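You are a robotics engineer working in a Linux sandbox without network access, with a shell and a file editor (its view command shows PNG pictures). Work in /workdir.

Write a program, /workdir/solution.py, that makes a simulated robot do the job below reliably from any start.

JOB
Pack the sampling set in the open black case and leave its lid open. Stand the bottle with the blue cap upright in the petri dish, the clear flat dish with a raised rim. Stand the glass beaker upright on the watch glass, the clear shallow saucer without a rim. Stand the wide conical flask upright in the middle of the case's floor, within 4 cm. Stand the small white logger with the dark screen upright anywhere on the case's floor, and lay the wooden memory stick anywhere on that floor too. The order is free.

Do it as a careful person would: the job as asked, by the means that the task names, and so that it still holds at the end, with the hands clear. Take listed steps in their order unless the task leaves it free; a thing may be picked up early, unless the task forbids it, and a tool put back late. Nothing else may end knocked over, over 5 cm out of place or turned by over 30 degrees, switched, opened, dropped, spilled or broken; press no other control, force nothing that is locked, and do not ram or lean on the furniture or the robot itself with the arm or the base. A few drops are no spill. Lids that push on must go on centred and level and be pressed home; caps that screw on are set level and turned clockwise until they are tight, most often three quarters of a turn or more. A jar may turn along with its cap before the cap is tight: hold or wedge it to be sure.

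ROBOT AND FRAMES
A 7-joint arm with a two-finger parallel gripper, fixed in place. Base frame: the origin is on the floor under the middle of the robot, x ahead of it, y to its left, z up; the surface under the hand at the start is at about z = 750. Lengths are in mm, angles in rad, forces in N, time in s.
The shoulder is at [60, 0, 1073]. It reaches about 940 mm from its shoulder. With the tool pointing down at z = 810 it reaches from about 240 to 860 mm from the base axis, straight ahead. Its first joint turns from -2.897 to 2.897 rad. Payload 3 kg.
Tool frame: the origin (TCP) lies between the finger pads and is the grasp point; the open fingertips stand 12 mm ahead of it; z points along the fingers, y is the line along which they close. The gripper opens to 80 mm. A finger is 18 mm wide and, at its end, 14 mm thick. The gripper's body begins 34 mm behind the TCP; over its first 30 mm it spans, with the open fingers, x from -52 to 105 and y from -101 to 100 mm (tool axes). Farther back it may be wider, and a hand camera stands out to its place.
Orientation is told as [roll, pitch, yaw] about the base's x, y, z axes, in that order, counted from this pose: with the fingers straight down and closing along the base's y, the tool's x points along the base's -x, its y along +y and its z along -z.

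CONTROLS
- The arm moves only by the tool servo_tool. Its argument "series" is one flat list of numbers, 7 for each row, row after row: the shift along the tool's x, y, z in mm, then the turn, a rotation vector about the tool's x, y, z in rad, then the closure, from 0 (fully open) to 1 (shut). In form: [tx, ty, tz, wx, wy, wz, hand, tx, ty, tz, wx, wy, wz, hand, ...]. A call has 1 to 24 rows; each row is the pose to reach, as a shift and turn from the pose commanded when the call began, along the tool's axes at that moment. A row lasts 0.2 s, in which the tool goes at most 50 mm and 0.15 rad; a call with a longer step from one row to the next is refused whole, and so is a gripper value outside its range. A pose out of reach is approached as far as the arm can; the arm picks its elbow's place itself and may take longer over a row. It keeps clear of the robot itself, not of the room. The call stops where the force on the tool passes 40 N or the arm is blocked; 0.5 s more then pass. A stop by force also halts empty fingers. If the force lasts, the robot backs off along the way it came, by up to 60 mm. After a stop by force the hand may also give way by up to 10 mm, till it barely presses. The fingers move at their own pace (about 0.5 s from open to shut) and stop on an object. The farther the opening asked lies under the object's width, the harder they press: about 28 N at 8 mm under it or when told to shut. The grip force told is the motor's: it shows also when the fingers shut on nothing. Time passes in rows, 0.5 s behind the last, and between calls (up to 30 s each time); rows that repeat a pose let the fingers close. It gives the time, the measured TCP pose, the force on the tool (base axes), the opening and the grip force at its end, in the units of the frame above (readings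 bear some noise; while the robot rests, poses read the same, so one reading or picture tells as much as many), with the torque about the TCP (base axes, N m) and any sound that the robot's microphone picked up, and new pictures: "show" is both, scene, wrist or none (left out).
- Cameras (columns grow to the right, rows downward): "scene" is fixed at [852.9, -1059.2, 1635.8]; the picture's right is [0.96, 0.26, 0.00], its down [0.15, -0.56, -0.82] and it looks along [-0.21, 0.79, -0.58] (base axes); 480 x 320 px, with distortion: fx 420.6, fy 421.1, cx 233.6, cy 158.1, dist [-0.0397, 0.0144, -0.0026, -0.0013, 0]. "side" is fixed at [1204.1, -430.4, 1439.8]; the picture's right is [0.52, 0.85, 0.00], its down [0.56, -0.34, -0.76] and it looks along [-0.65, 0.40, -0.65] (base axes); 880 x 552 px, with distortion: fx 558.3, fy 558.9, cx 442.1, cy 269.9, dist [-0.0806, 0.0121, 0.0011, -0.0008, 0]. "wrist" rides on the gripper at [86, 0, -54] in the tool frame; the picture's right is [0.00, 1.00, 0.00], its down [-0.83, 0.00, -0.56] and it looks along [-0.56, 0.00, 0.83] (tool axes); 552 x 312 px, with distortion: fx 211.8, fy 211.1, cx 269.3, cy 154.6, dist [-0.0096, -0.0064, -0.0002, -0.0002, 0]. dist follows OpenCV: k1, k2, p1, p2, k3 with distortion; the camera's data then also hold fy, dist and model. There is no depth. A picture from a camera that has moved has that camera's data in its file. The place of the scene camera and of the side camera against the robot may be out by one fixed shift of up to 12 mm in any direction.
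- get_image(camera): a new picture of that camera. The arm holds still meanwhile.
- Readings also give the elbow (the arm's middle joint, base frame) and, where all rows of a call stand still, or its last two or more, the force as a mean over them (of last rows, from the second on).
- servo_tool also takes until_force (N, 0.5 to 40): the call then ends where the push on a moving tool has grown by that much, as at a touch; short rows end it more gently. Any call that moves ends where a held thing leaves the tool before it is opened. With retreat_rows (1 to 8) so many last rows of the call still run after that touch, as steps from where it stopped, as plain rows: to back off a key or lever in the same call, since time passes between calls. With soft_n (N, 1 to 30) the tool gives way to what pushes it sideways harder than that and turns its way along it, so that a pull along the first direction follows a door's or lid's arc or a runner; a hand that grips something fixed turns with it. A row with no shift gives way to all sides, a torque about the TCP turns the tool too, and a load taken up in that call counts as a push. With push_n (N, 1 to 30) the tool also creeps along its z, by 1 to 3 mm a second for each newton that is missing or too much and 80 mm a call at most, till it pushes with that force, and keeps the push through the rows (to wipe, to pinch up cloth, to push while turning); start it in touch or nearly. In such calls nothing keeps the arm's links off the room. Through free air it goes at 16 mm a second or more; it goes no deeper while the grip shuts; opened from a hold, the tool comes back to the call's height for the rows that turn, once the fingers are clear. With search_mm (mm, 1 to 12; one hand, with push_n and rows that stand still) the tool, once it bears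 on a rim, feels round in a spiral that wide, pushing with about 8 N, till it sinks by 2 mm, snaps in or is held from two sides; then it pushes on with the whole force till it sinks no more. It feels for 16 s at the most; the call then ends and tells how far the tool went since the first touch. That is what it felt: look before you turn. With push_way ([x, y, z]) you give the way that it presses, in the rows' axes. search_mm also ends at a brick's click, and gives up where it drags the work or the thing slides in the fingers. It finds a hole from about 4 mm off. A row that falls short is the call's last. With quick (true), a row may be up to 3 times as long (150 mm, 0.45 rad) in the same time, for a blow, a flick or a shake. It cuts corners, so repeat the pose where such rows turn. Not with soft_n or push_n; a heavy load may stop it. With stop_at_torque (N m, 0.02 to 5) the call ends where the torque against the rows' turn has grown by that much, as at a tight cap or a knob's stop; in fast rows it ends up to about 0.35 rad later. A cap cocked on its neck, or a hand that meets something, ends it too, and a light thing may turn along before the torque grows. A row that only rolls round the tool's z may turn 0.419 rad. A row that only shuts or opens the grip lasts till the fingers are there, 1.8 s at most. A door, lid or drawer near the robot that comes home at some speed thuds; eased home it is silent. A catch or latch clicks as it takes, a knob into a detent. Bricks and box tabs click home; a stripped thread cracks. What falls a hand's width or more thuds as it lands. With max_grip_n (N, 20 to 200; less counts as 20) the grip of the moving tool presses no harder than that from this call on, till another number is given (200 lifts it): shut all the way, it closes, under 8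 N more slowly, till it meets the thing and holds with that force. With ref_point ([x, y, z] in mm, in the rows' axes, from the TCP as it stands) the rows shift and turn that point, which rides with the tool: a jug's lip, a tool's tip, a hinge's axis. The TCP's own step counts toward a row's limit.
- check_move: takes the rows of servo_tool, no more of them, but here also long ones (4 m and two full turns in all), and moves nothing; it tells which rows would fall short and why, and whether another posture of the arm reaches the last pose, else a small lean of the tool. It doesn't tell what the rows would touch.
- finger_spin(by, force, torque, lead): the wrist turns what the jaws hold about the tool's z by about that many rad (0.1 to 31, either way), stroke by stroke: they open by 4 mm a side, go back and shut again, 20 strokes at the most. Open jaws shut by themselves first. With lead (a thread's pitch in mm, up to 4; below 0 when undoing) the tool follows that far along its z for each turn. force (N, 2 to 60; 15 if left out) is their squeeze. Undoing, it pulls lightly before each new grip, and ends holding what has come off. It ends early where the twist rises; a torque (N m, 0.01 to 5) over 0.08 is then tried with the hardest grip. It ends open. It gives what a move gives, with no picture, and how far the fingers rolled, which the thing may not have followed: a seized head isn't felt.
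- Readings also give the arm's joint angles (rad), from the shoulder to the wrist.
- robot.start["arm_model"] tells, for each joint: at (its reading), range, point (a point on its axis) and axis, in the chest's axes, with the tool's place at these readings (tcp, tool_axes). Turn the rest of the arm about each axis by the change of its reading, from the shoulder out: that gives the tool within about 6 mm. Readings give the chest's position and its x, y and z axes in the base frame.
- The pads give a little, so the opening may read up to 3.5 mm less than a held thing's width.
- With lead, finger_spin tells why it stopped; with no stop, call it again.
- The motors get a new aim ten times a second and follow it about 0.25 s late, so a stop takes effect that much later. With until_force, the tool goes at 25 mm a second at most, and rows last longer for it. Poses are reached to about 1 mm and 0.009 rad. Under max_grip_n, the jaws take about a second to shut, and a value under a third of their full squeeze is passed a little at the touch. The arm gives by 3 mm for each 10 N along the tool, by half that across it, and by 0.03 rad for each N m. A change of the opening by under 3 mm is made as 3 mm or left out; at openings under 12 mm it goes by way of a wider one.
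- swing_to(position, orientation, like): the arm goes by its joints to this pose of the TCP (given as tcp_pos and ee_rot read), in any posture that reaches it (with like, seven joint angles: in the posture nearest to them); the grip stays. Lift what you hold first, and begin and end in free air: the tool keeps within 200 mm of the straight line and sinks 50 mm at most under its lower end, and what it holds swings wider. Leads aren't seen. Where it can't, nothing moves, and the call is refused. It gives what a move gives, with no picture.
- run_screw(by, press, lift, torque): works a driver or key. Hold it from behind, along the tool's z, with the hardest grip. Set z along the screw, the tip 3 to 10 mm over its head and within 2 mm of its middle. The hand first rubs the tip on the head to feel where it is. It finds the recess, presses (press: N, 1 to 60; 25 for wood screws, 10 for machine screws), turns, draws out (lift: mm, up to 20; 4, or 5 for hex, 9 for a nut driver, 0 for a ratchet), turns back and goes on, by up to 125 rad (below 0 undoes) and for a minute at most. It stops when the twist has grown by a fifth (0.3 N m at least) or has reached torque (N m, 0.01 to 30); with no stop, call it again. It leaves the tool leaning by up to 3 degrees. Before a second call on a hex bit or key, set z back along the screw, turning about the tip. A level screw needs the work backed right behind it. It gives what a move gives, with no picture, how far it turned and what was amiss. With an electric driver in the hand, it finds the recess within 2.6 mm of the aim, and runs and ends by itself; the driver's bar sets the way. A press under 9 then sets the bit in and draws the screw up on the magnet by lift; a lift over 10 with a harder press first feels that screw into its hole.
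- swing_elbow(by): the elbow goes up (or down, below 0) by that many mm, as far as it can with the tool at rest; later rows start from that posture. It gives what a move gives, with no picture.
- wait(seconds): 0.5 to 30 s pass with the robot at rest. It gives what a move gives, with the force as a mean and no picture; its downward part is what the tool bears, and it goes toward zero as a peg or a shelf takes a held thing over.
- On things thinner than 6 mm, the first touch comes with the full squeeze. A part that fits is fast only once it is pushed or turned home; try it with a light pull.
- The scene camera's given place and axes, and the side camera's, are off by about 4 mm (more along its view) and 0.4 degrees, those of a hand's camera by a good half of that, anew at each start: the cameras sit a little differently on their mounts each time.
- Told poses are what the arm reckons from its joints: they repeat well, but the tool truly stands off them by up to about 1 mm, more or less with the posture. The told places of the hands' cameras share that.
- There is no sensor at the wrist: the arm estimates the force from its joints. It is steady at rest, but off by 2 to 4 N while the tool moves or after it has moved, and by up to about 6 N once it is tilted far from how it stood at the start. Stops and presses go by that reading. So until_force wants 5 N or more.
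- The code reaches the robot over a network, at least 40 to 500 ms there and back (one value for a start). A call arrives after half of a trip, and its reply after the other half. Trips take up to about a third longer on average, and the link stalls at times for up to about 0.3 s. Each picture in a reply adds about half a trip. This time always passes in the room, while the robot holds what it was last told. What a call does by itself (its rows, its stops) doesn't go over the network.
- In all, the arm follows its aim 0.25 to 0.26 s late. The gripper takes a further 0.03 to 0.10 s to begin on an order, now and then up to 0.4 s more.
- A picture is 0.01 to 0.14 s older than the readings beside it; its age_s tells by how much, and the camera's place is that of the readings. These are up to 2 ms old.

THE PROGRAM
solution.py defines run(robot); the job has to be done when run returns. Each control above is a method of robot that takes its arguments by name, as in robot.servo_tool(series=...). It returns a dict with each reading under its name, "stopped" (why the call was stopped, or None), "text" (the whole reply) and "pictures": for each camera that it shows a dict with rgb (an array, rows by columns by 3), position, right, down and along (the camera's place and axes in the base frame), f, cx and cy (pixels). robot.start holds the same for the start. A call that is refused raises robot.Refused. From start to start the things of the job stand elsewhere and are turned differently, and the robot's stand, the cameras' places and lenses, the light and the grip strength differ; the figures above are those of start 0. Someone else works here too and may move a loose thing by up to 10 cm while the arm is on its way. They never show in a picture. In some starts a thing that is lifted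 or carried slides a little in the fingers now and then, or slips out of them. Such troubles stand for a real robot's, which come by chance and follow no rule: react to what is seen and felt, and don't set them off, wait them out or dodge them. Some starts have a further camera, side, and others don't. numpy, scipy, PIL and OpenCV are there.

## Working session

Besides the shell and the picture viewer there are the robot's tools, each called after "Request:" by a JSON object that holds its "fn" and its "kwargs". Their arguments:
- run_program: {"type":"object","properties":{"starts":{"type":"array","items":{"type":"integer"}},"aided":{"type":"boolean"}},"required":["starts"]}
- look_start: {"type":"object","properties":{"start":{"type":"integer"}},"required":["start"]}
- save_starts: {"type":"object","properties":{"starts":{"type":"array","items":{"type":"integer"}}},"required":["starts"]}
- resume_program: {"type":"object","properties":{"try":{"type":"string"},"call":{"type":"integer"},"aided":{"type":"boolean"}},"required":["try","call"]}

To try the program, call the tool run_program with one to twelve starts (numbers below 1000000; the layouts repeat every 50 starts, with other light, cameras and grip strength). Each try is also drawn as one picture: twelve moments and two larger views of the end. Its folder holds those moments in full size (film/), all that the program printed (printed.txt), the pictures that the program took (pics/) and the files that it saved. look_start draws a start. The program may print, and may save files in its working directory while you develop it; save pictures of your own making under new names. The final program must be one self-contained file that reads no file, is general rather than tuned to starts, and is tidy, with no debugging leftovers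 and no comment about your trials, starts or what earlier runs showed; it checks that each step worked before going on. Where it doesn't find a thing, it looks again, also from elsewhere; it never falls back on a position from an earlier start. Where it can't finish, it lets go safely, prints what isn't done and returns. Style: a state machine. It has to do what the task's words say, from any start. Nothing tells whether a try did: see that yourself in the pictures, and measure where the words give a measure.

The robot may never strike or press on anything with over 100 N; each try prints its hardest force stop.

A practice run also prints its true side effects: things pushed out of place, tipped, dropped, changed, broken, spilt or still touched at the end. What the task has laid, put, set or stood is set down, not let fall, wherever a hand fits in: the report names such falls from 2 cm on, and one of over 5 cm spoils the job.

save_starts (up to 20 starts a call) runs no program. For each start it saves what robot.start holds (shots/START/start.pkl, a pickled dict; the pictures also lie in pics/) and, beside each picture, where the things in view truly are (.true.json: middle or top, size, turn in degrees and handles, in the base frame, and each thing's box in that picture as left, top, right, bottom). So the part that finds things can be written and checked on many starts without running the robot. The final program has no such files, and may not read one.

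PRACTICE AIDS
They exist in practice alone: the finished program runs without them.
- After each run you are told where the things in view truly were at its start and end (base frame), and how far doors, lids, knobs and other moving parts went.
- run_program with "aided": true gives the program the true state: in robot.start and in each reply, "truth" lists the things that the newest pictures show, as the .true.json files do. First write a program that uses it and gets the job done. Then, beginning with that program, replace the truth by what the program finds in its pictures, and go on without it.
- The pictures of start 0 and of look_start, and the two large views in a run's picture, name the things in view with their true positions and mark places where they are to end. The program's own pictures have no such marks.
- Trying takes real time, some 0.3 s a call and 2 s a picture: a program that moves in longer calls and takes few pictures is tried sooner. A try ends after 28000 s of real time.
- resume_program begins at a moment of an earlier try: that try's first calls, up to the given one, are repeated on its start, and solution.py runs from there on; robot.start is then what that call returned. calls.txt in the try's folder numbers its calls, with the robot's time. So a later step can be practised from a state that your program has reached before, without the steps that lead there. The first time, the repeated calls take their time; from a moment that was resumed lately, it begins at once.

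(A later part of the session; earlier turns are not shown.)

Request:
{"fn": "run_program", "kwargs": {"starts": [239,245,248,200,218,226,202,217,236,243,262,270], "aided": true}}

```text
start 239: the program ran to its end; ended at 251 s after 138 calls; force stops 0; side effects: none; picture: runs/024_start239/film.png
truly, at the start (base frame, mm): wooden memory stick middle [803.0, 127.0, 851.0], turned 55.0 degrees; tool case top [580.0, -268.0, 754.0], turned -135.0 degrees; room logger middle [869.0, 53.0, 884.0], turned 105.0 degrees; water bottle middle [298.0, -193.0, 818.0], turned 20.0 degrees; petri dish middle [691.0, -253.0, 761.0], turned -45.0 degrees; lab beaker middle [476.0, -86.0, 797.0], turned 100.0 degrees; watch glass middle [564.0, -380.0, 759.0], turned -45.0 degrees; conical flask middle [385.0, -428.0, 822.0], turned 169.0 degrees; cap middle [298.0, -193.0, 879.0], turned 20.0 degrees; tool case middle [580.0, -268.0, 770.0], turned -135.0 degrees; tool case lid middle [677.0, -366.0, 933.0], turned to 100.0 degrees (shut 0.0, open 100.0); space key middle [587.0, 84.0, 771.0], slid to -0.0 (shut 0.0, open 3.0); second alt key middle [638.0, 35.0, 771.0], slid to -0.0 (shut 0.0, open 3.0); sys key middle [655.0, 19.0, 771.0], slid to -0.0 (shut 0.0, open 3.0)
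truly, at the end (base frame, mm): wooden memory stick middle [603.0, -179.0, 759.0], turned 60.0 degrees; tool case top [580.0, -268.0, 754.0], turned -135.0 degrees; room logger middle [501.0, -280.0, 792.0], turned -75.0 degrees; water bottle middle [690.0, -255.0, 826.0], turned -160.0 degrees; petri dish middle [691.0, -253.0, 761.0], turned -45.0 degrees; lab beaker middle [564.0, -379.0, 811.0], turned -70.0 degrees; watch glass middle [564.0, -380.0, 759.0], turned -45.0 degrees; conical flask middle [581.0, -268.0, 826.0], turned -131.0 degrees; logger key middle [501.0, -280.0, 831.0], slid to -0.0 (shut 0.0, open 2.0); cap middle [690.0, -255.0, 886.0], turned -160.0 degrees; tool case lid middle [677.0, -366.0, 933.0], turned to 100.0 degrees (shut 0.0, open 100.0); tool case middle [580.0, -268.0, 770.0], turned -135.0 degrees; small black box middle [722.0, -342.0, 792.0], turned -135.0 degrees; black box lid middle [730.0, -350.0, 793.0], turned -135.0 degrees; second ctrl key middle [690.0, -14.0, 771.0], slid to -0.0 (shut 0.0, open 3.0); left key middle [710.0, -33.0, 771.0], slid to -0.0 (shut 0.0, open 3.0)
truly, parts that move: tool case lid turns from 0 (shut) to 100 (open) degrees: 100 at the start, 100 to 100 on the way, 100 at the end; space key slides from 0 (shut) to 3 (open) mm: -0 at the start, -0 to -0 on the way, -0 at the end; second alt key slides from 0 (shut) to 3 (open) mm: -0 at the start, -0 to -0 on the way, -0 at the end; sys key slides from 0 (shut) to 3 (open) mm: -0 at the start, -0 to -0 on the way, -0 at the end; menu key slides from 0 (shut) to 3 (open) mm: -0 at the start, -0 to -0 on the way, -0 at the end; alt key slides from 0 (shut) to 3 (open) mm: -0 at the start, -0 to -0 on the way, -0 at the end; pad zero key slides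 from 0 (shut) to 3 (open) mm: -0 at the start, -0 to -0 on the way, -0 at the end; pad dot key slides from 0 (shut) to 3 (open) mm: -0 at the start, -0 to -0 on the way, -0 at the end
All five things are packed.

start 245: the program ran to its end; ended at 267 s after 148 calls; force stops 0; side effects: none; picture: runs/024_start245/film.png
truly, at the start (base frame, mm): wooden memory stick middle [409.0, 715.0, 851.0], turned -158.0 degrees; tool case top [632.0, 241.0, 754.0], turned 95.0 degrees; room logger middle [623.0, 713.0, 884.0], turned -159.0 degrees; water bottle middle [345.0, 141.0, 818.0], turned -162.0 degrees; petri dish middle [572.0, 145.0, 761.0], turned -175.0 degrees; lab beaker middle [387.0, 343.0, 797.0], turned 110.0 degrees; watch glass middle [556.0, 324.0, 759.0], turned -175.0 degrees; conical flask middle [397.0, -34.0, 822.0], turned 24.0 degrees; ctrl key middle [236.0, 522.0, 771.0], slid to -0.0 (shut 0.0, open 3.0); fn key middle [260.0, 522.0, 771.0], slid to -0.0 (shut 0.0, open 3.0); cap middle [345.0, 141.0, 879.0], turned -162.0 degrees; alt key middle [284.0, 523.0, 771.0], slid to -0.0 (shut 0.0, open 3.0); shift key middle [236.0, 541.0, 771.0], slid to -0.0 (shut 0.0, open 3.0); backslash key middle [257.0, 541.0, 771.0], slid to -0.0 (shut 0.0, open 3.0); letter z key middle [276.0, 542.0, 771.0], slid to -0.0 (shut 0.0, open 3.0); caps key middle [240.0, 560.0, 771.0], slid to -0.0 (shut 0.0, open 3.0)
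truly, at the end (base frame, mm): wooden memory stick middle [704.0, 167.0, 759.0], turned -115.0 degrees; tool case top [632.0, 241.0, 754.0], turned 95.0 degrees; room logger middle [673.0, 325.0, 792.0], turned -55.0 degrees; water bottle middle [573.0, 145.0, 826.0], turned 98.0 degrees; petri dish middle [572.0, 145.0, 761.0], turned -175.0 degrees; lab beaker middle [554.0, 325.0, 811.0], turned 5.0 degrees; watch glass middle [556.0, 324.0, 759.0], turned -175.0 degrees; conical flask middle [632.0, 241.0, 826.0], turned 59.0 degrees; logger key middle [673.0, 325.0, 831.0], slid to -0.0 (shut 0.0, open 2.0); cap middle [573.0, 145.0, 886.0], turned 98.0 degrees; small black box middle [808.0, 318.0, 794.0], turned -96.0 degrees; tool case lid middle [494.0, 229.0, 933.0], turned to 100.0 degrees (shut 0.0, open 100.0); black box lid middle [815.0, 316.0, 783.0], turned -96.0 degrees; tool case middle [632.0, 241.0, 770.0], turned 95.0 degrees; vial cap middle [893.0, 254.0, 782.0], turned 0.0 degrees; vial cap middle [908.0, 297.0, 782.0], turned 0.0 degrees
truly, parts that move: ctrl key slides from 0 (shut) to 3 (open) mm: -0 at the start, -0 to -0 on the way, -0 at the end; fn key slides from 0 (shut) to 3 (open) mm: -0 at the start, -0 to -0 on the way, -0 at the end; alt key slides from 0 (shut) to 3 (open) mm: -0 at the start, -0 to -0 on the way, -0 at the end; shift key slides from 0 (shut) to 3 (open) mm: -0 at the start, -0 to -0 on the way, -0 at the end; backslash key slides from 0 (shut) to 3 (open) mm: -0 at the start, -0 to -0 on the way, -0 at the end; letter z key slides from 0 (shut) to 3 (open) mm: -0 at the start, -0 to -0 on the way, -0 at the end; caps key slides from 0 (shut) to 3 (open) mm: -0 at the start, -0 to -0 on the way, -0 at the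 end; tool case lid turns from 0 (shut) to 100 (open) degrees: 100 at the start, 100 to 100 on the way, 100 at the end
All five things are packed.

start 248: the program ran to its end; ended at 244 s after 141 calls; force stops 0; side effects: none; picture: runs/024_start248/film.png
truly, at the start (base frame, mm): wooden memory stick middle [584.0, 679.0, 851.0], turned -88.0 degrees; tool case top [650.0, 220.0, 754.0], turned -90.0 degrees; room logger middle [698.0, 660.0, 884.0], turned 87.0 degrees; water bottle middle [415.0, 59.0, 818.0], turned -71.0 degrees; petri dish middle [718.0, 310.0, 761.0], turned 0.0 degrees; lab beaker middle [394.0, 246.0, 797.0], turned 156.0 degrees; watch glass middle [718.0, 130.0, 759.0], turned 0.0 degrees; conical flask middle [460.0, -155.0, 822.0], turned 99.0 degrees; chromatograph standby key middle [42.0, 393.0, 1163.0], slid to -0.0 (shut 0.0, open 2.0); chromatograph plus key middle [28.0, 393.0, 974.0], slid to -0.0 (shut 0.0, open 2.0); chromatograph cool key middle [16.0, 393.0, 1163.0], slid to -0.0 (shut 0.0, open 2.0); fn key middle [310.0, 472.0, 771.0], slid to -0.0 (shut 0.0, open 3.0); ctrl key middle [286.0, 472.0, 771.0], slid to -0.0 (shut 0.0, open 3.0); alt key middle [334.0, 473.0, 771.0], slid to -0.0 (shut 0.0, open 3.0); backslash key middle [307.0, 491.0, 771.0], slid to -0.0 (shut 0.0, open 3.0); letter z key middle [326.0, 492.0, 771.0], slid to -0.0 (shut 0.0, open 3.0)
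truly, at the end (base frame, mm): wooden memory stick middle [603.0, 140.0, 759.0], turned 44.0 degrees; tool case top [650.0, 220.0, 754.0], turned -90.0 degrees; room logger middle [587.0, 301.0, 792.0], turned 105.0 degrees; water bottle middle [718.0, 309.0, 826.0], turned 124.0 degrees; petri dish middle [718.0, 310.0, 761.0], turned 0.0 degrees; lab beaker middle [717.0, 130.0, 811.0], turned -14.0 degrees; watch glass middle [718.0, 130.0, 759.0], turned 0.0 degrees; conical flask middle [652.0, 221.0, 826.0], turned 100.0 degrees; logger key middle [587.0, 301.0, 831.0], slid to -0.0 (shut 0.0, open 2.0); cap middle [718.0, 309.0, 886.0], turned 124.0 degrees; tool case lid middle [788.0, 220.0, 933.0], turned to 100.0 degrees (shut 0.0, open 100.0); tool case middle [650.0, 220.0, 770.0], turned -90.0 degrees; 10 mm spanner middle [790.0, 274.0, 842.0], turned 92.0 degrees; small black box middle [802.0, 268.0, 792.0], turned -90.0 degrees; black box lid middle [814.0, 268.0, 793.0], turned -90.0 degrees; second ctrl key middle [548.0, 478.0, 771.0], slid to -0.0 (shut 0.0, open 3.0)
truly, parts that move: chromatograph standby key slides from 0 (shut) to 2 (open) mm: -0 at the start, -0 to -0 on the way, -0 at the end; chromatograph plus key slides from 0 (shut) to 2 (open) mm: -0 at the start, -0 to -0 on the way, -0 at the end; chromatograph cool key slides from 0 (shut) to 2 (open) mm: -0 at the start, -0 to -0 on the way, -0 at the end; fn key slides from 0 (shut) to 3 (open) mm: -0 at the start, -0 to -0 on the way, -0 at the end; ctrl key slides from 0 (shut) to 3 (open) mm: -0 at the start, -0 to -0 on the way, -0 at the end; alt key slides from 0 (shut) to 3 (open) mm: -0 at the start, -0 to -0 on the way, -0 at the end; backslash key slides from 0 (shut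) to 3 (open) mm: -0 at the start, -0 to -0 on the way, -0 at the end; letter z key slides from 0 (shut) to 3 (open) mm: -0 at the start, -0 to -0 on the way, -0 at the end
All five things are packed.

start 200: the program ran to its end; ended at 309 s after 153 calls; force stops 0; side effects: none; picture: runs/024_start200/film.png
truly, at the start (base frame, mm): wooden memory stick middle [790.0, 216.0, 851.0], turned 116.0 degrees; tool case top [682.0, -260.0, 754.0], turned -44.0 degrees; room logger middle [930.0, 62.0, 884.0], turned 145.0 degrees; water bottle middle [466.0, 16.0, 818.0], turned -41.0 degrees; petri dish middle [664.0, -149.0, 761.0], turned 46.0 degrees; lab beaker middle [499.0, -83.0, 797.0], turned 38.0 degrees; watch glass middle [793.0, -274.0, 760.0], turned 47.0 degrees; conical flask middle [417.0, -426.0, 822.0], turned 178.0 degrees; chromatograph standby key middle [307.0, 319.0, 1163.0], slid to -0.0 (shut 0.0, open 2.0); chromatograph plus key middle [298.0, 329.0, 974.0], slid to -0.0 (shut 0.0, open 2.0); chromatograph minus key middle [265.0, 361.0, 974.0], slid to -0.0 (shut 0.0, open 2.0); cap middle [466.0, 16.0, 879.0], turned -41.0 degrees; ctrl key middle [536.0, 202.0, 771.0], slid to -0.0 (shut 0.0, open 3.0); shift key middle [549.0, 216.0, 771.0], slid to -0.0 (shut 0.0, open 3.0); fn key middle [553.0, 185.0, 771.0], slid to -0.0 (shut 0.0, open 3.0); caps key middle [566.0, 226.0, 771.0], slid to -0.0 (shut 0.0, open 3.0)
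truly, at the end (base frame, mm): wooden memory stick middle [580.0, -251.0, 759.0], turned 16.0 degrees; tool case top [682.0, -260.0, 754.0], turned -44.0 degrees; room logger middle [627.0, -318.0, 792.0], turned 121.0 degrees; water bottle middle [664.0, -150.0, 826.0], turned -85.0 degrees; petri dish middle [664.0, -149.0, 761.0], turned 46.0 degrees; lab beaker middle [799.0, -276.0, 811.0], turned -26.0 degrees; watch glass middle [800.0, -275.0, 759.0], turned 51.0 degrees; conical flask middle [658.0, -243.0, 826.0], turned -152.0 degrees; logger key middle [627.0, -318.0, 831.0], slid to -0.0 (shut 0.0, open 2.0); cap middle [664.0, -150.0, 886.0], turned -85.0 degrees; small black box middle [713.0, -297.0, 796.0], turned -114.0 degrees; tool case lid middle [778.0, -160.0, 933.0], turned to 100.0 degrees (shut 0.0, open 100.0); black box lid middle [728.0, -304.0, 798.0], turned -114.0 degrees; tool case middle [682.0, -260.0, 770.0], turned -44.0 degrees; vial cap middle [781.0, -421.0, 782.0], turned -45.0 degrees; vial cap middle [811.0, -390.0, 782.0], turned -45.0 degrees
truly, parts that move: chromatograph standby key slides from 0 (shut) to 2 (open) mm: -0 at the start, -0 to -0 on the way, -0 at the end; chromatograph plus key slides from 0 (shut) to 2 (open) mm: -0 at the start, -0 to -0 on the way, -0 at the end; chromatograph minus key slides from 0 (shut) to 2 (open) mm: -0 at the start, -0 to -0 on the way, -0 at the end; ctrl key slides from 0 (shut) to 3 (open) mm: -0 at the start, -0 to -0 on the way, -0 at the end; shift key slides from 0 (shut) to 3 (open) mm: -0 at the start, -0 to -0 on the way, -0 at the end; fn key slides from 0 (shut) to 3 (open) mm: -0 at the start, -0 to -0 on the way, -0 at the end; caps key slides from 0 (shut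) to 3 (open) mm: -0 at the start, -0 to -0 on the way, -0 at the end; tool case lid turns from 0 (shut) to 100 (open) degrees: 100 at the start, 100 to 100 on the way, 100 at the end
All five things are packed.

start 218: the program ran to its end; ended at 471 s after 275 calls; force stops 0; side effects: none; picture: runs/024_start218/film.png
truly, at the start (base frame, mm): wooden memory stick middle [407.0, 619.0, 851.0], turned -177.0 degrees; tool case top [648.0, 205.0, 754.0], turned 1.0 degrees; room logger middle [663.0, 672.0, 884.0], turned -12.0 degrees; water bottle middle [399.0, 34.0, 818.0], turned 3.0 degrees; petri dish middle [556.0, 271.0, 761.0], turned 91.0 degrees; lab beaker middle [379.0, 207.0, 797.0], turned 62.0 degrees; watch glass middle [740.0, 274.0, 760.0], turned 87.0 degrees; conical flask middle [559.0, -189.0, 822.0], turned -132.0 degrees; cap middle [399.0, 34.0, 879.0], turned 3.0 degrees
truly, at the end (base frame, mm): wooden memory stick middle [588.0, 139.0, 759.0], turned 62.0 degrees; room logger middle [668.0, 125.0, 792.0], turned -28.0 degrees; water bottle middle [559.0, 268.0, 826.0], turned -85.0 degrees; petri dish middle [556.0, 271.0, 761.0], turned 91.0 degrees; lab beaker middle [733.0, 275.0, 810.0], turned -56.0 degrees; watch glass middle [743.0, 282.0, 760.0], turned 103.0 degrees; conical flask middle [652.0, 213.0, 826.0], turned -100.0 degrees; lot tag middle [520.0, 712.0, 856.0], turned -12.0 degrees; white memory stick middle [425.0, 668.0, 850.0], turned 20.0 degrees; monitor middle [540.0, 775.0, 946.0], turned 0.0 degrees; monitor screen middle [536.0, 787.0, 1110.0], turned to -0.1 degrees (shut 0.0, open 14.0); tag string middle [535.0, 800.0, 860.0]; desktop computer middle [527.0,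 728.0, 798.0], turned 1.0 degrees; function twelve key middle [498.0, 534.0, 771.0], slid to -0.0 (shut 0.0, open 3.0); prt key middle [523.0, 534.0, 771.0], slid to -0.0 (shut 0.0, open 3.0); function eleven key middle [479.0, 533.0, 771.0], slid to -0.0 (shut 0.0, open 3.0)
truly, parts that move: tool case lid turns from 0 (shut) to 100 (open) degrees: 100 at the start, 100 to 100 on the way, 100 at the end; space key slides from 0 (shut) to 3 (open) mm: -0 at the start, -0 to -0 on the way, -0 at the end; second alt key slides from 0 (shut) to 3 (open) mm: -0 at the start, -0 to -0 on the way, -0 at the end; sys key slides from 0 (shut) to 3 (open) mm: -0 at the start, -0 to -0 on the way, -0 at the end; menu key slides from 0 (shut) to 3 (open) mm: -0 at the start, -0 to -0 on the way, -0 at the end; letter m key slides from 0 (shut) to 3 (open) mm: -0 at the start, -0 to -0 on the way, -0 at the end; letter n key slides from 0 (shut) to 3 (open) mm: -0 at the start, -0 to -0 on the way, -0 at the end; monitor screen turns from 0 (shut) to 14 (open) degrees: -0 at the start, -0.1 to -0 on the way, -0.1 at the end
Not done: beaker

start 226: the program ran to its end; ended at 581 s after 396 calls; force stops 0; side effects: water bottle tipped; water bottle was dropped, not set down; picture: runs/024_start226/film.png
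truly, at the start (base frame, mm): wooden memory stick middle [707.0, 166.0, 851.0], turned -8.0 degrees; tool case top [579.0, -339.0, 754.0], turned -33.0 degrees; room logger middle [913.0, -37.0, 884.0], turned -108.0 degrees; water bottle middle [279.0, -319.0, 818.0], turned 66.0 degrees; petri dish middle [541.0, -232.0, 761.0], turned 57.0 degrees; lab beaker middle [419.0, -60.0, 797.0], turned -173.0 degrees; conical flask middle [376.0, -527.0, 822.0], turned -159.0 degrees; ctrl key middle [465.0, 131.0, 771.0], slid to -0.0 (shut 0.0, open 3.0); fn key middle [482.0, 115.0, 771.0], slid to -0.0 (shut 0.0, open 3.0); shift key middle [478.0, 145.0, 771.0], slid to -0.0 (shut 0.0, open 3.0); backslash key middle [494.0, 130.0, 771.0], slid to -0.0 (shut 0.0, open 3.0); caps key middle [495.0, 155.0, 771.0], slid to -0.0 (shut 0.0, open 3.0); letter z key middle [508.0, 117.0, 771.0], slid to -0.0 (shut 0.0, open 3.0); alt key middle [500.0, 98.0, 771.0], slid to -0.0 (shut 0.0, open 3.0); letter a key middle [514.0, 137.0, 771.0], slid to -0.0 (shut 0.0, open 3.0); tab key middle [506.0, 171.0, 771.0], slid to -0.0 (shut 0.0, open 3.0)
truly, at the end (base frame, mm): wooden memory stick middle [478.0, -347.0, 759.0], turned 12.0 degrees; room logger middle [510.0, -421.0, 792.0], turned -33.0 degrees; water bottle middle [535.0, -352.0, 788.0], turned 29.0 degrees; petri dish middle [542.0, -227.0, 761.0], turned 49.0 degrees; lab beaker middle [701.0, -333.0, 811.0], turned -17.0 degrees; watch glass middle [700.0, -332.0, 759.0], turned 62.0 degrees; conical flask middle [359.0, -510.0, 822.0], turned -153.0 degrees; logger key middle [510.0, -421.0, 831.0], slid to -0.0 (shut 0.0, open 2.0); cap middle [566.0, -404.0, 787.0], turned 29.0 degrees; tool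 case lid middle [655.0, -223.0, 933.0], turned to 100.0 degrees (shut 0.0, open 100.0); small black box middle [622.0, -368.0, 796.0], turned -101.0 degrees; black box lid middle [638.0, -371.0, 797.0], turned -101.0 degrees; tool case middle [579.0, -339.0, 770.0], turned -33.0 degrees; vial cap middle [710.0, -492.0, 782.0], turned -45.0 degrees; vial cap middle [740.0, -461.0, 782.0], turned -45.0 degrees; sample vial middle [710.0, -492.0, 768.0], turned -45.0 degrees
truly, parts that move: ctrl key slides from 0 (shut) to 3 (open) mm: -0 at the start, -0 to -0 on the way, -0 at the end; fn key slides from 0 (shut) to 3 (open) mm: -0 at the start, -0 to -0 on the way, -0 at the end; shift key slides from 0 (shut) to 3 (open) mm: -0 at the start, -0 to -0 on the way, -0 at the end; backslash key slides from 0 (shut) to 3 (open) mm: -0 at the start, -0 to -0 on the way, -0 at the end; caps key slides from 0 (shut) to 3 (open) mm: -0 at the start, -0 to -0 on the way, -0 at the end; letter z key slides from 0 (shut) to 3 (open) mm: -0 at the start, -0 to -0 on the way, -0 at the end; alt key slides from 0 (shut) to 3 (open) mm: -0 at the start, -0 to -0 on the way, -0 at the end; letter a key slides from 0 (shut) to 3 (open) mm: -0 at the start, -0 to -0 on the way, -0 at the end
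Not done: bottle, flask

start 202: the program ran to its end; ended at 281 s after 155 calls; force stops 0; side effects: none; picture: runs/024_start202/film.png
truly, at the start (base frame, mm): wooden memory stick middle [361.0, 668.0, 851.0], turned -155.0 degrees; tool case top [597.0, 202.0, 754.0], turned 99.0 degrees; room logger middle [613.0, 722.0, 884.0], turned -12.0 degrees; water bottle middle [371.0, 141.0, 818.0], turned -93.0 degrees; petri dish middle [544.0, 103.0, 761.0], turned -171.0 degrees; lab beaker middle [358.0, 253.0, 797.0], turned 133.0 degrees; watch glass middle [516.0, 281.0, 759.0], turned -171.0 degrees; conical flask middle [395.0, -69.0, 822.0], turned -111.0 degrees; tool case lid middle [461.0, 181.0, 933.0], turned to 100.0 degrees (shut 0.0, open 100.0); cap middle [371.0, 141.0, 879.0], turned -93.0 degrees; space key middle [305.0, 474.0, 771.0], slid to -0.0 (shut 0.0, open 3.0); letter b key middle [302.0, 493.0, 771.0], slid to -0.0 (shut 0.0, open 3.0); letter n key middle [321.0, 494.0, 771.0], slid to -0.0 (shut 0.0, open 3.0); letter v key middle [283.0, 493.0, 771.0], slid to -0.0 (shut 0.0, open 3.0); alt key middle [234.0, 473.0, 771.0], slid to -0.0 (shut 0.0, open 3.0); letter m key middle [340.0, 494.0, 771.0], slid to -0.0 (shut 0.0, open 3.0)
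truly, at the end (base frame, mm): wooden memory stick middle [657.0, 130.0, 759.0], turned -156.0 degrees; tool case top [597.0, 202.0, 754.0], turned 99.0 degrees; room logger middle [608.0, 121.0, 792.0], turned 129.0 degrees; water bottle middle [545.0, 101.0, 826.0], turned 156.0 degrees; petri dish middle [544.0, 103.0, 761.0], turned -171.0 degrees; lab beaker middle [514.0, 279.0, 811.0], turned 22.0 degrees; watch glass middle [516.0, 281.0, 759.0], turned -171.0 degrees; conical flask middle [576.0, 210.0, 826.0], turned -42.0 degrees; black box lid middle [656.0, 267.0, 789.0], turned -80.0 degrees; logger key middle [608.0, 121.0, 831.0], slid to -0.0 (shut 0.0, open 2.0); cap middle [545.0, 101.0, 886.0], turned 156.0 degrees; tool case lid middle [460.0, 181.0, 933.0], turned to 100.0 degrees (shut 0.0, open 100.0); small black box middle [655.0, 268.0, 777.0], turned -81.0 degrees; vial cap middle [800.0, 247.0, 782.0], turned 0.0 degrees; vial cap middle [800.0, 204.0, 782.0], turned 0.0 degrees; tool case middle [597.0, 202.0, 770.0], turned 99.0 degrees
truly, parts that move: tool case lid turns from 0 (shut) to 100 (open) degrees: 100 at the start, 100 to 100 on the way, 100 at the end; space key slides from 0 (shut) to 3 (open) mm: -0 at the start, -0 to -0 on the way, -0 at the end; letter b key slides from 0 (shut) to 3 (open) mm: -0 at the start, -0 to -0 on the way, -0 at the end; letter n key slides from 0 (shut) to 3 (open) mm: -0 at the start, -0 to -0 on the way, -0 at the end; letter v key slides from 0 (shut) to 3 (open) mm: -0 at the start, -0 to -0 on the way, -0 at the end; alt key slides from 0 (shut) to 3 (open) mm: -0 at the start, -0 to -0 on the way, -0 at the end; letter m key slides from 0 (shut) to 3 (open) mm: -0 at the start,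 -0 to -0 on the way, -0 at the end; second alt key slides from 0 (shut) to 3 (open) mm: -0 at the start, -0 to -0 on the way, -0 at the end
All five things are packed.

start 217: the program ran to its end; ended at 299 s after 162 calls; force stops 0; side effects: none; picture: runs/024_start217/film.png
truly, at the start (base frame, mm): wooden memory stick middle [413.0, 623.0, 851.0], turned -128.0 degrees; tool case top [641.0, 150.0, 754.0], turned 91.0 degrees; room logger middle [664.0, 620.0, 884.0], turned -174.0 degrees; water bottle middle [414.0, 76.0, 818.0], turned 29.0 degrees; petri dish middle [575.0, 58.0, 761.0], turned -179.0 degrees; lab beaker middle [350.0, 250.0, 797.0], turned -162.0 degrees; watch glass middle [571.0, 238.0, 759.0], turned -179.0 degrees; conical flask middle [490.0, -211.0, 822.0], turned -141.0 degrees; chromatograph standby key middle [-8.0, 343.0, 1163.0], slid to -0.0 (shut 0.0, open 2.0); chromatograph cool key middle [-34.0, 343.0, 1163.0], slid to -0.0 (shut 0.0, open 2.0); tool case lid middle [503.0, 147.0, 933.0], turned to 100.0 degrees (shut 0.0, open 100.0); alt key middle [284.0, 423.0, 771.0], slid to -0.0 (shut 0.0, open 3.0); space key middle [355.0, 424.0, 771.0], slid to -0.0 (shut 0.0, open 3.0); letter c key middle [314.0, 442.0, 771.0], slid to -0.0 (shut 0.0, open 3.0); fn key middle [260.0, 422.0, 771.0], slid to -0.0 (shut 0.0, open 3.0); letter x key middle [295.0, 442.0, 771.0], slid to -0.0 (shut 0.0, open 3.0)
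truly, at the end (base frame, mm): wooden memory stick middle [690.0, 71.0, 759.0], turned -149.0 degrees; tool case top [641.0, 150.0, 754.0], turned 91.0 degrees; room logger middle [659.0, 54.0, 792.0], turned -59.0 degrees; water bottle middle [576.0, 59.0, 826.0], turned -135.0 degrees; petri dish middle [575.0, 58.0, 761.0], turned -179.0 degrees; lab beaker middle [570.0, 240.0, 811.0], turned -46.0 degrees; watch glass middle [571.0, 238.0, 759.0], turned -179.0 degrees; conical flask middle [619.0, 150.0, 826.0], turned -95.0 degrees; cap middle [576.0, 59.0, 886.0], turned -135.0 degrees; logger key middle [659.0, 54.0, 831.0], slid to -0.0 (shut 0.0, open 2.0); black box lid middle [702.0, 214.0, 789.0], turned -85.0 degrees; tool case lid middle [503.0, 147.0, 933.0], turned to 100.0 degrees (shut 0.0, open 100.0); small black box middle [701.0, 215.0, 777.0], turned -85.0 degrees; vial cap middle [850.0, 154.0, 782.0], turned 0.0 degrees; vial cap middle [850.0, 197.0, 782.0], turned 0.0 degrees; tool case middle [641.0, 150.0, 770.0], turned 91.0 degrees
truly, parts that move: chromatograph standby key slides from 0 (shut) to 2 (open) mm: -0 at the start, -0 to -0 on the way, -0 at the end; chromatograph cool key slides from 0 (shut) to 2 (open) mm: -0 at the start, -0 to -0 on the way, -0 at the end; tool case lid turns from 0 (shut) to 100 (open) degrees: 100 at the start, 100 to 100 on the way, 100 at the end; alt key slides from 0 (shut) to 3 (open) mm: -0 at the start, -0 to -0 on the way, -0 at the end; space key slides from 0 (shut) to 3 (open) mm: -0 at the start, -0 to -0 on the way, -0 at the end; letter c key slides from 0 (shut) to 3 (open) mm: -0 at the start, -0 to -0 on the way, -0 at the end; fn key slides from 0 (shut) to 3 (open) mm: -0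 at the start, -0 to -0 on the way, -0 at the end; letter x key slides from 0 (shut) to 3 (open) mm: -0 at the start, -0 to -0 on the way, -0 at the end
All five things are packed.

start 236: the program ran to its end; ended at 304 s after 172 calls; force stops 0; side effects: none; picture: runs/024_start236/film.png
truly, at the start (base frame, mm): wooden memory stick middle [787.0, 212.0, 851.0], turned -10.0 degrees; tool case top [603.0, -238.0, 754.0], turned 44.0 degrees; room logger middle [889.0, 120.0, 884.0], turned 50.0 degrees; water bottle middle [407.0, -161.0, 818.0], turned -52.0 degrees; petri dish middle [491.0, -251.0, 761.0], turned 134.0 degrees; lab beaker middle [491.0, -23.0, 797.0], turned 180.0 degrees; watch glass middle [621.0, -127.0, 759.0], turned 134.0 degrees; conical flask middle [194.0, -248.0, 822.0], turned 75.0 degrees; tool case lid middle [508.0, -138.0, 933.0], turned to 100.0 degrees (shut 0.0, open 100.0); cap middle [407.0, -161.0, 879.0], turned -52.0 degrees; 10 mm spanner middle [461.0, -167.0, 753.0], turned -127.0 degrees; space key middle [587.0, 155.0, 771.0], slid to -0.0 (shut 0.0, open 3.0); second alt key middle [638.0, 106.0, 771.0], slid to -0.0 (shut 0.0, open 3.0); tool case middle [603.0, -238.0, 770.0], turned 44.0 degrees; sys key middle [655.0, 89.0, 771.0], slid to -0.0 (shut 0.0, open 3.0); menu key middle [672.0, 73.0, 771.0], slid to -0.0 (shut 0.0, open 3.0)
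truly, at the end (base frame, mm): wooden memory stick middle [590.0, -341.0, 759.0], turned 179.0 degrees; tool case top [603.0, -238.0, 754.0], turned 44.0 degrees; room logger middle [557.0, -305.0, 792.0], turned 74.0 degrees; water bottle middle [490.0, -252.0, 826.0], turned 157.0 degrees; petri dish middle [491.0, -251.0, 761.0], turned 134.0 degrees; lab beaker middle [620.0, -126.0, 811.0], turned -17.0 degrees; watch glass middle [621.0, -127.0, 759.0], turned 134.0 degrees; conical flask middle [586.0, -221.0, 826.0], turned 89.0 degrees; logger key middle [557.0, -305.0, 831.0], slid to -0.0 (shut 0.0, open 2.0); black box lid middle [695.0, -244.0, 789.0], turned -134.0 degrees; cap middle [490.0, -252.0, 886.0], turned 157.0 degrees; tool case lid middle [508.0, -138.0, 933.0], turned to 100.0 degrees (shut 0.0, open 100.0); small black box middle [695.0, -242.0, 777.0], turned -134.0 degrees; vial cap middle [745.0, -386.0, 782.0], turned -45.0 degrees; vial cap middle [776.0, -355.0, 782.0], turned -45.0 degrees; tool case middle [603.0, -238.0, 770.0], turned 44.0 degrees
truly, parts that move: tool case lid turns from 0 (shut) to 100 (open) degrees: 100 at the start, 100 to 100 on the way, 100 at the end; space key slides from 0 (shut) to 3 (open) mm: -0 at the start, -0 to -0 on the way, -0 at the end; second alt key slides from 0 (shut) to 3 (open) mm: -0 at the start, -0 to -0 on the way, -0 at the end; sys key slides from 0 (shut) to 3 (open) mm: -0 at the start, -0 to -0 on the way, -0 at the end; menu key slides from 0 (shut) to 3 (open) mm: -0 at the start, -0 to -0 on the way, -0 at the end; alt key slides from 0 (shut) to 3 (open) mm: -0 at the start, -0 to -0 on the way, -0 at the end; fn key slides from 0 (shut) to 3 (open) mm: -0 at the start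, -0 to -0 on the way, -0 at the end; ctrl key slides from 0 (shut) to 3 (open) mm: -0 at the start, -0 to -0 on the way, -0 at the end
All five things are packed.

start 243: the program ran to its end; ended at 291 s after 156 calls; force stops 0; side effects: none; picture: runs/024_start243/film.png
truly, at the start (base frame, mm): wooden memory stick middle [755.0, 273.0, 851.0], turned -139.0 degrees; tool case top [571.0, -252.0, 754.0], turned 43.0 degrees; room logger middle [943.0, 83.0, 884.0], turned -136.0 degrees; water bottle middle [410.0, -30.0, 818.0], turned 29.0 degrees; petri dish middle [459.0, -263.0, 761.0], turned 133.0 degrees; lab beaker middle [465.0, 65.0, 797.0], turned -113.0 degrees; watch glass middle [591.0, -141.0, 759.0], turned 133.0 degrees; conical flask middle [122.0, -259.0, 822.0], turned 105.0 degrees; chromatograph standby key middle [272.0, 354.0, 1163.0], slid to -0.0 (shut 0.0, open 2.0); chromatograph plus key middle [262.0, 364.0, 974.0], slid to -0.0 (shut 0.0, open 2.0); cap middle [410.0, -30.0, 879.0], turned 29.0 degrees; ctrl key middle [501.0, 237.0, 771.0], slid to -0.0 (shut 0.0, open 3.0); fn key middle [518.0, 221.0, 771.0], slid to -0.0 (shut 0.0, open 3.0); shift key middle [514.0, 251.0, 771.0], slid to -0.0 (shut 0.0, open 3.0); backslash key middle [529.0, 236.0, 771.0], slid to -0.0 (shut 0.0, open 3.0); alt key middle [535.0, 204.0, 771.0], slid to -0.0 (shut 0.0, open 3.0)
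truly, at the end (base frame, mm): wooden memory stick middle [544.0, -364.0, 759.0], turned -92.0 degrees; tool case top [571.0, -252.0, 754.0], turned 43.0 degrees; room logger middle [540.0, -194.0, 792.0], turned -77.0 degrees; water bottle middle [461.0, -263.0, 826.0], turned -78.0 degrees; petri dish middle [459.0, -263.0, 761.0], turned 133.0 degrees; lab beaker middle [593.0, -141.0, 811.0], turned 144.0 degrees; watch glass middle [591.0, -141.0, 759.0], turned 133.0 degrees; conical flask middle [122.0, -259.0, 822.0], turned 105.0 degrees; black box lid middle [656.0, -227.0, 808.0], turned -137.0 degrees; cap middle [461.0, -263.0, 886.0], turned -78.0 degrees; logger key middle [540.0, -194.0, 831.0], slid to -0.0 (shut 0.0, open 2.0); small black box middle [659.0, -225.0, 797.0], turned -137.0 degrees; tool case lid middle [477.0, -151.0, 933.0], turned to 100.0 degrees (shut 0.0, open 100.0); vial cap middle [745.0, -386.0, 782.0], turned -45.0 degrees; vial cap middle [776.0, -355.0, 782.0], turned -45.0 degrees; tool case middle [571.0, -252.0, 770.0], turned 43.0 degrees
truly, parts that move: chromatograph standby key slides from 0 (shut) to 2 (open) mm: -0 at the start, -0 to -0 on the way, -0 at the end; chromatograph plus key slides from 0 (shut) to 2 (open) mm: -0 at the start, -0 to -0 on the way, -0 at the end; ctrl key slides from 0 (shut) to 3 (open) mm: -0 at the start, -0 to -0 on the way, -0 at the end; fn key slides from 0 (shut) to 3 (open) mm: -0 at the start, -0 to -0 on the way, -0 at the end; shift key slides from 0 (shut) to 3 (open) mm: -0 at the start, -0 to -0 on the way, -0 at the end; backslash key slides from 0 (shut) to 3 (open) mm: -0 at the start, -0 to -0 on the way, -0 at the end; alt key slides from 0 (shut) to 3 (open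) mm: -0 at the start, -0 to -0 on the way, -0 at the end; tool case lid turns from 0 (shut) to 100 (open) degrees: 100 at the start, 100 to 100 on the way, 100 at the end
Not done: flask

start 262: the program ran to its end; ended at 274 s after 161 calls; force stops 0; side effects: none; picture: runs/024_start262/film.png
truly, at the start (base frame, mm): wooden memory stick middle [394.0, 724.0, 851.0], turned -74.0 degrees; tool case top [624.0, 295.0, 754.0], turned 175.0 degrees; room logger middle [619.0, 717.0, 884.0], turned 15.0 degrees; water bottle middle [387.0, 137.0, 818.0], turned 115.0 degrees; petri dish middle [707.0, 219.0, 761.0], turned -95.0 degrees; lab beaker middle [316.0, 330.0, 797.0], turned -131.0 degrees; watch glass middle [528.0, 235.0, 759.0], turned -95.0 degrees; conical flask middle [418.0, -94.0, 822.0], turned -60.0 degrees; tool case lid middle [611.0, 157.0, 933.0], turned to 100.0 degrees (shut 0.0, open 100.0); cap middle [387.0, 137.0, 879.0], turned 115.0 degrees; black box lid middle [684.0, 317.0, 797.0], turned -91.0 degrees; tool case middle [624.0, 295.0, 770.0], turned 175.0 degrees; small black box middle [684.0, 315.0, 785.0], turned -91.0 degrees; 10 mm spanner middle [661.0, 133.0, 753.0], turned 1.0 degrees
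truly, at the end (base frame, mm): wooden memory stick middle [549.0, 369.0, 759.0], turned -49.0 degrees; tool case top [624.0, 299.0, 754.0], turned 176.0 degrees; room logger middle [598.0, 381.0, 792.0], turned -65.0 degrees; water bottle middle [709.0, 226.0, 826.0], turned 52.0 degrees; petri dish middle [709.0, 225.0, 761.0], turned -94.0 degrees; lab beaker middle [527.0, 240.0, 811.0], turned -35.0 degrees; watch glass middle [529.0, 239.0, 759.0], turned -94.0 degrees; conical flask middle [596.0, 302.0, 826.0], turned 55.0 degrees; logger key middle [598.0, 381.0, 831.0], slid to -0.0 (shut 0.0, open 2.0); black box lid middle [683.0, 337.0, 796.0], turned -90.0 degrees; cap middle [709.0, 226.0, 886.0], turned 52.0 degrees; pad zero key middle [600.0, 530.0, 771.0], slid to -0.0 (shut 0.0, open 3.0); right key middle [564.0, 529.0, 771.0], slid to -0.0 (shut 0.0, open 3.0); pad dot key middle [628.0, 531.0, 771.0], slid to -0.0 (shut 0.0, open 3.0); small black box middle [683.0, 335.0, 784.0], turned -90.0 degrees; down key middle [545.0, 529.0, 771.0], slid to -0.0 (shut 0.0, open 3.0)
truly, parts that move: tool case lid turns from 0 (shut) to 100 (open) degrees: 100 at the start, 100 to 100 on the way, 100 at the end; second alt key slides from 0 (shut) to 3 (open) mm: -0 at the start, -0 to -0 on the way, -0 at the end; space key slides from 0 (shut) to 3 (open) mm: -0 at the start, -0 to -0 on the way, -0 at the end; sys key slides from 0 (shut) to 3 (open) mm: -0 at the start, -0 to -0 on the way, -0 at the end; menu key slides from 0 (shut) to 3 (open) mm: -0 at the start, -0 to -0 on the way, -0 at the end; logger key slides from 0 (shut) to 2 (open) mm: -0 at the start, -0 to -0 on the way, -0 at the end; prt key slides from 0 (shut) to 3 (open) mm: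 -0 at the start, -0 to -0 on the way, -0 at the end; function twelve key slides from 0 (shut) to 3 (open) mm: -0 at the start, -0 to -0 on the way, -0 at the end
All five things are packed.

start 270: the program ran to its end; ended at 299 s after 157 calls; force stops 0; side effects: none; picture: runs/024_start270/film.png
truly, at the start (base frame, mm): wooden memory stick middle [341.0, 678.0, 851.0], turned -154.0 degrees; tool case top [602.0, 214.0, 754.0], turned -177.0 degrees; room logger middle [608.0, 689.0, 884.0], turned 15.0 degrees; water bottle middle [280.0, 186.0, 818.0], turned -75.0 degrees; petri dish middle [695.0, 151.0, 761.0], turned -87.0 degrees; lab beaker middle [323.0, 294.0, 797.0], turned -157.0 degrees; watch glass middle [516.0, 141.0, 759.0], turned -87.0 degrees; conical flask middle [461.0, -111.0, 822.0], turned -156.0 degrees; cap middle [280.0, 186.0, 879.0], turned -75.0 degrees; tool case lid middle [609.0, 76.0, 933.0], turned to 100.0 degrees (shut 0.0, open 100.0); tool case middle [602.0, 214.0, 770.0], turned -177.0 degrees; small black box middle [689.0, 258.0, 804.0], turned -91.0 degrees; black box lid middle [712.0, 258.0, 805.0], turned -91.0 degrees; menu key middle [424.0, 477.0, 771.0], slid to -0.0 (shut 0.0, open 3.0); second ctrl key middle [448.0, 478.0, 771.0], slid to -0.0 (shut 0.0, open 3.0); sys key middle [400.0, 476.0, 771.0], slid to -0.0 (shut 0.0, open 3.0)
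truly, at the end (base frame, mm): wooden memory stick middle [535.0, 290.0, 759.0], turned 124.0 degrees; tool case top [602.0, 214.0, 754.0], turned -177.0 degrees; room logger middle [490.0, 224.0, 792.0], turned -87.0 degrees; water bottle middle [698.0, 148.0, 826.0], turned 4.0 degrees; petri dish middle [696.0, 149.0, 761.0], turned -87.0 degrees; lab beaker middle [516.0, 143.0, 811.0], turned -89.0 degrees; watch glass middle [516.0, 141.0, 759.0], turned -87.0 degrees; conical flask middle [572.0, 224.0, 826.0], turned -63.0 degrees; logger key middle [490.0, 224.0, 831.0], slid to -0.0 (shut 0.0, open 2.0); small black box middle [664.0, 256.0, 797.0], turned -114.0 degrees; cap middle [698.0, 148.0, 886.0], turned 4.0 degrees; black box lid middle [675.0, 251.0, 799.0], turned -114.0 degrees; tool case lid middle [609.0, 76.0, 933.0], turned to 100.0 degrees (shut 0.0, open 100.0); tool case middle [602.0, 214.0, 770.0], turned -177.0 degrees; pad zero key middle [550.0, 480.0, 771.0], slid to -0.0 (shut 0.0, open 3.0); pad dot key middle [578.0, 481.0, 771.0], slid to -0.0 (shut 0.0, open 3.0)
truly, parts that move: tool case lid turns from 0 (shut) to 100 (open) degrees: 100 at the start, 100 to 100 on the way, 100 at the end; menu key slides from 0 (shut) to 3 (open) mm: -0 at the start, -0 to -0 on the way, -0 at the end; second ctrl key slides from 0 (shut) to 3 (open) mm: -0 at the start, -0 to -0 on the way, -0 at the end; sys key slides from 0 (shut) to 3 (open) mm: -0 at the start, -0 to -0 on the way, -0 at the end; second alt key slides from 0 (shut) to 3 (open) mm: -0 at the start, -0 to -0 on the way, -0 at the end; space key slides from 0 (shut) to 3 (open) mm: -0 at the start, -0 to -0 on the way, -0 at the end; logger key slides from 0 (shut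) to 2 (open) mm: -0 at the start, -0 to -0 on the way, -0 at the end; monitor screen turns from 0 (shut) to 14 (open) degrees: -0 at the start, -0.1 to -0 on the way, -0.1 at the end
All five things are packed.
```

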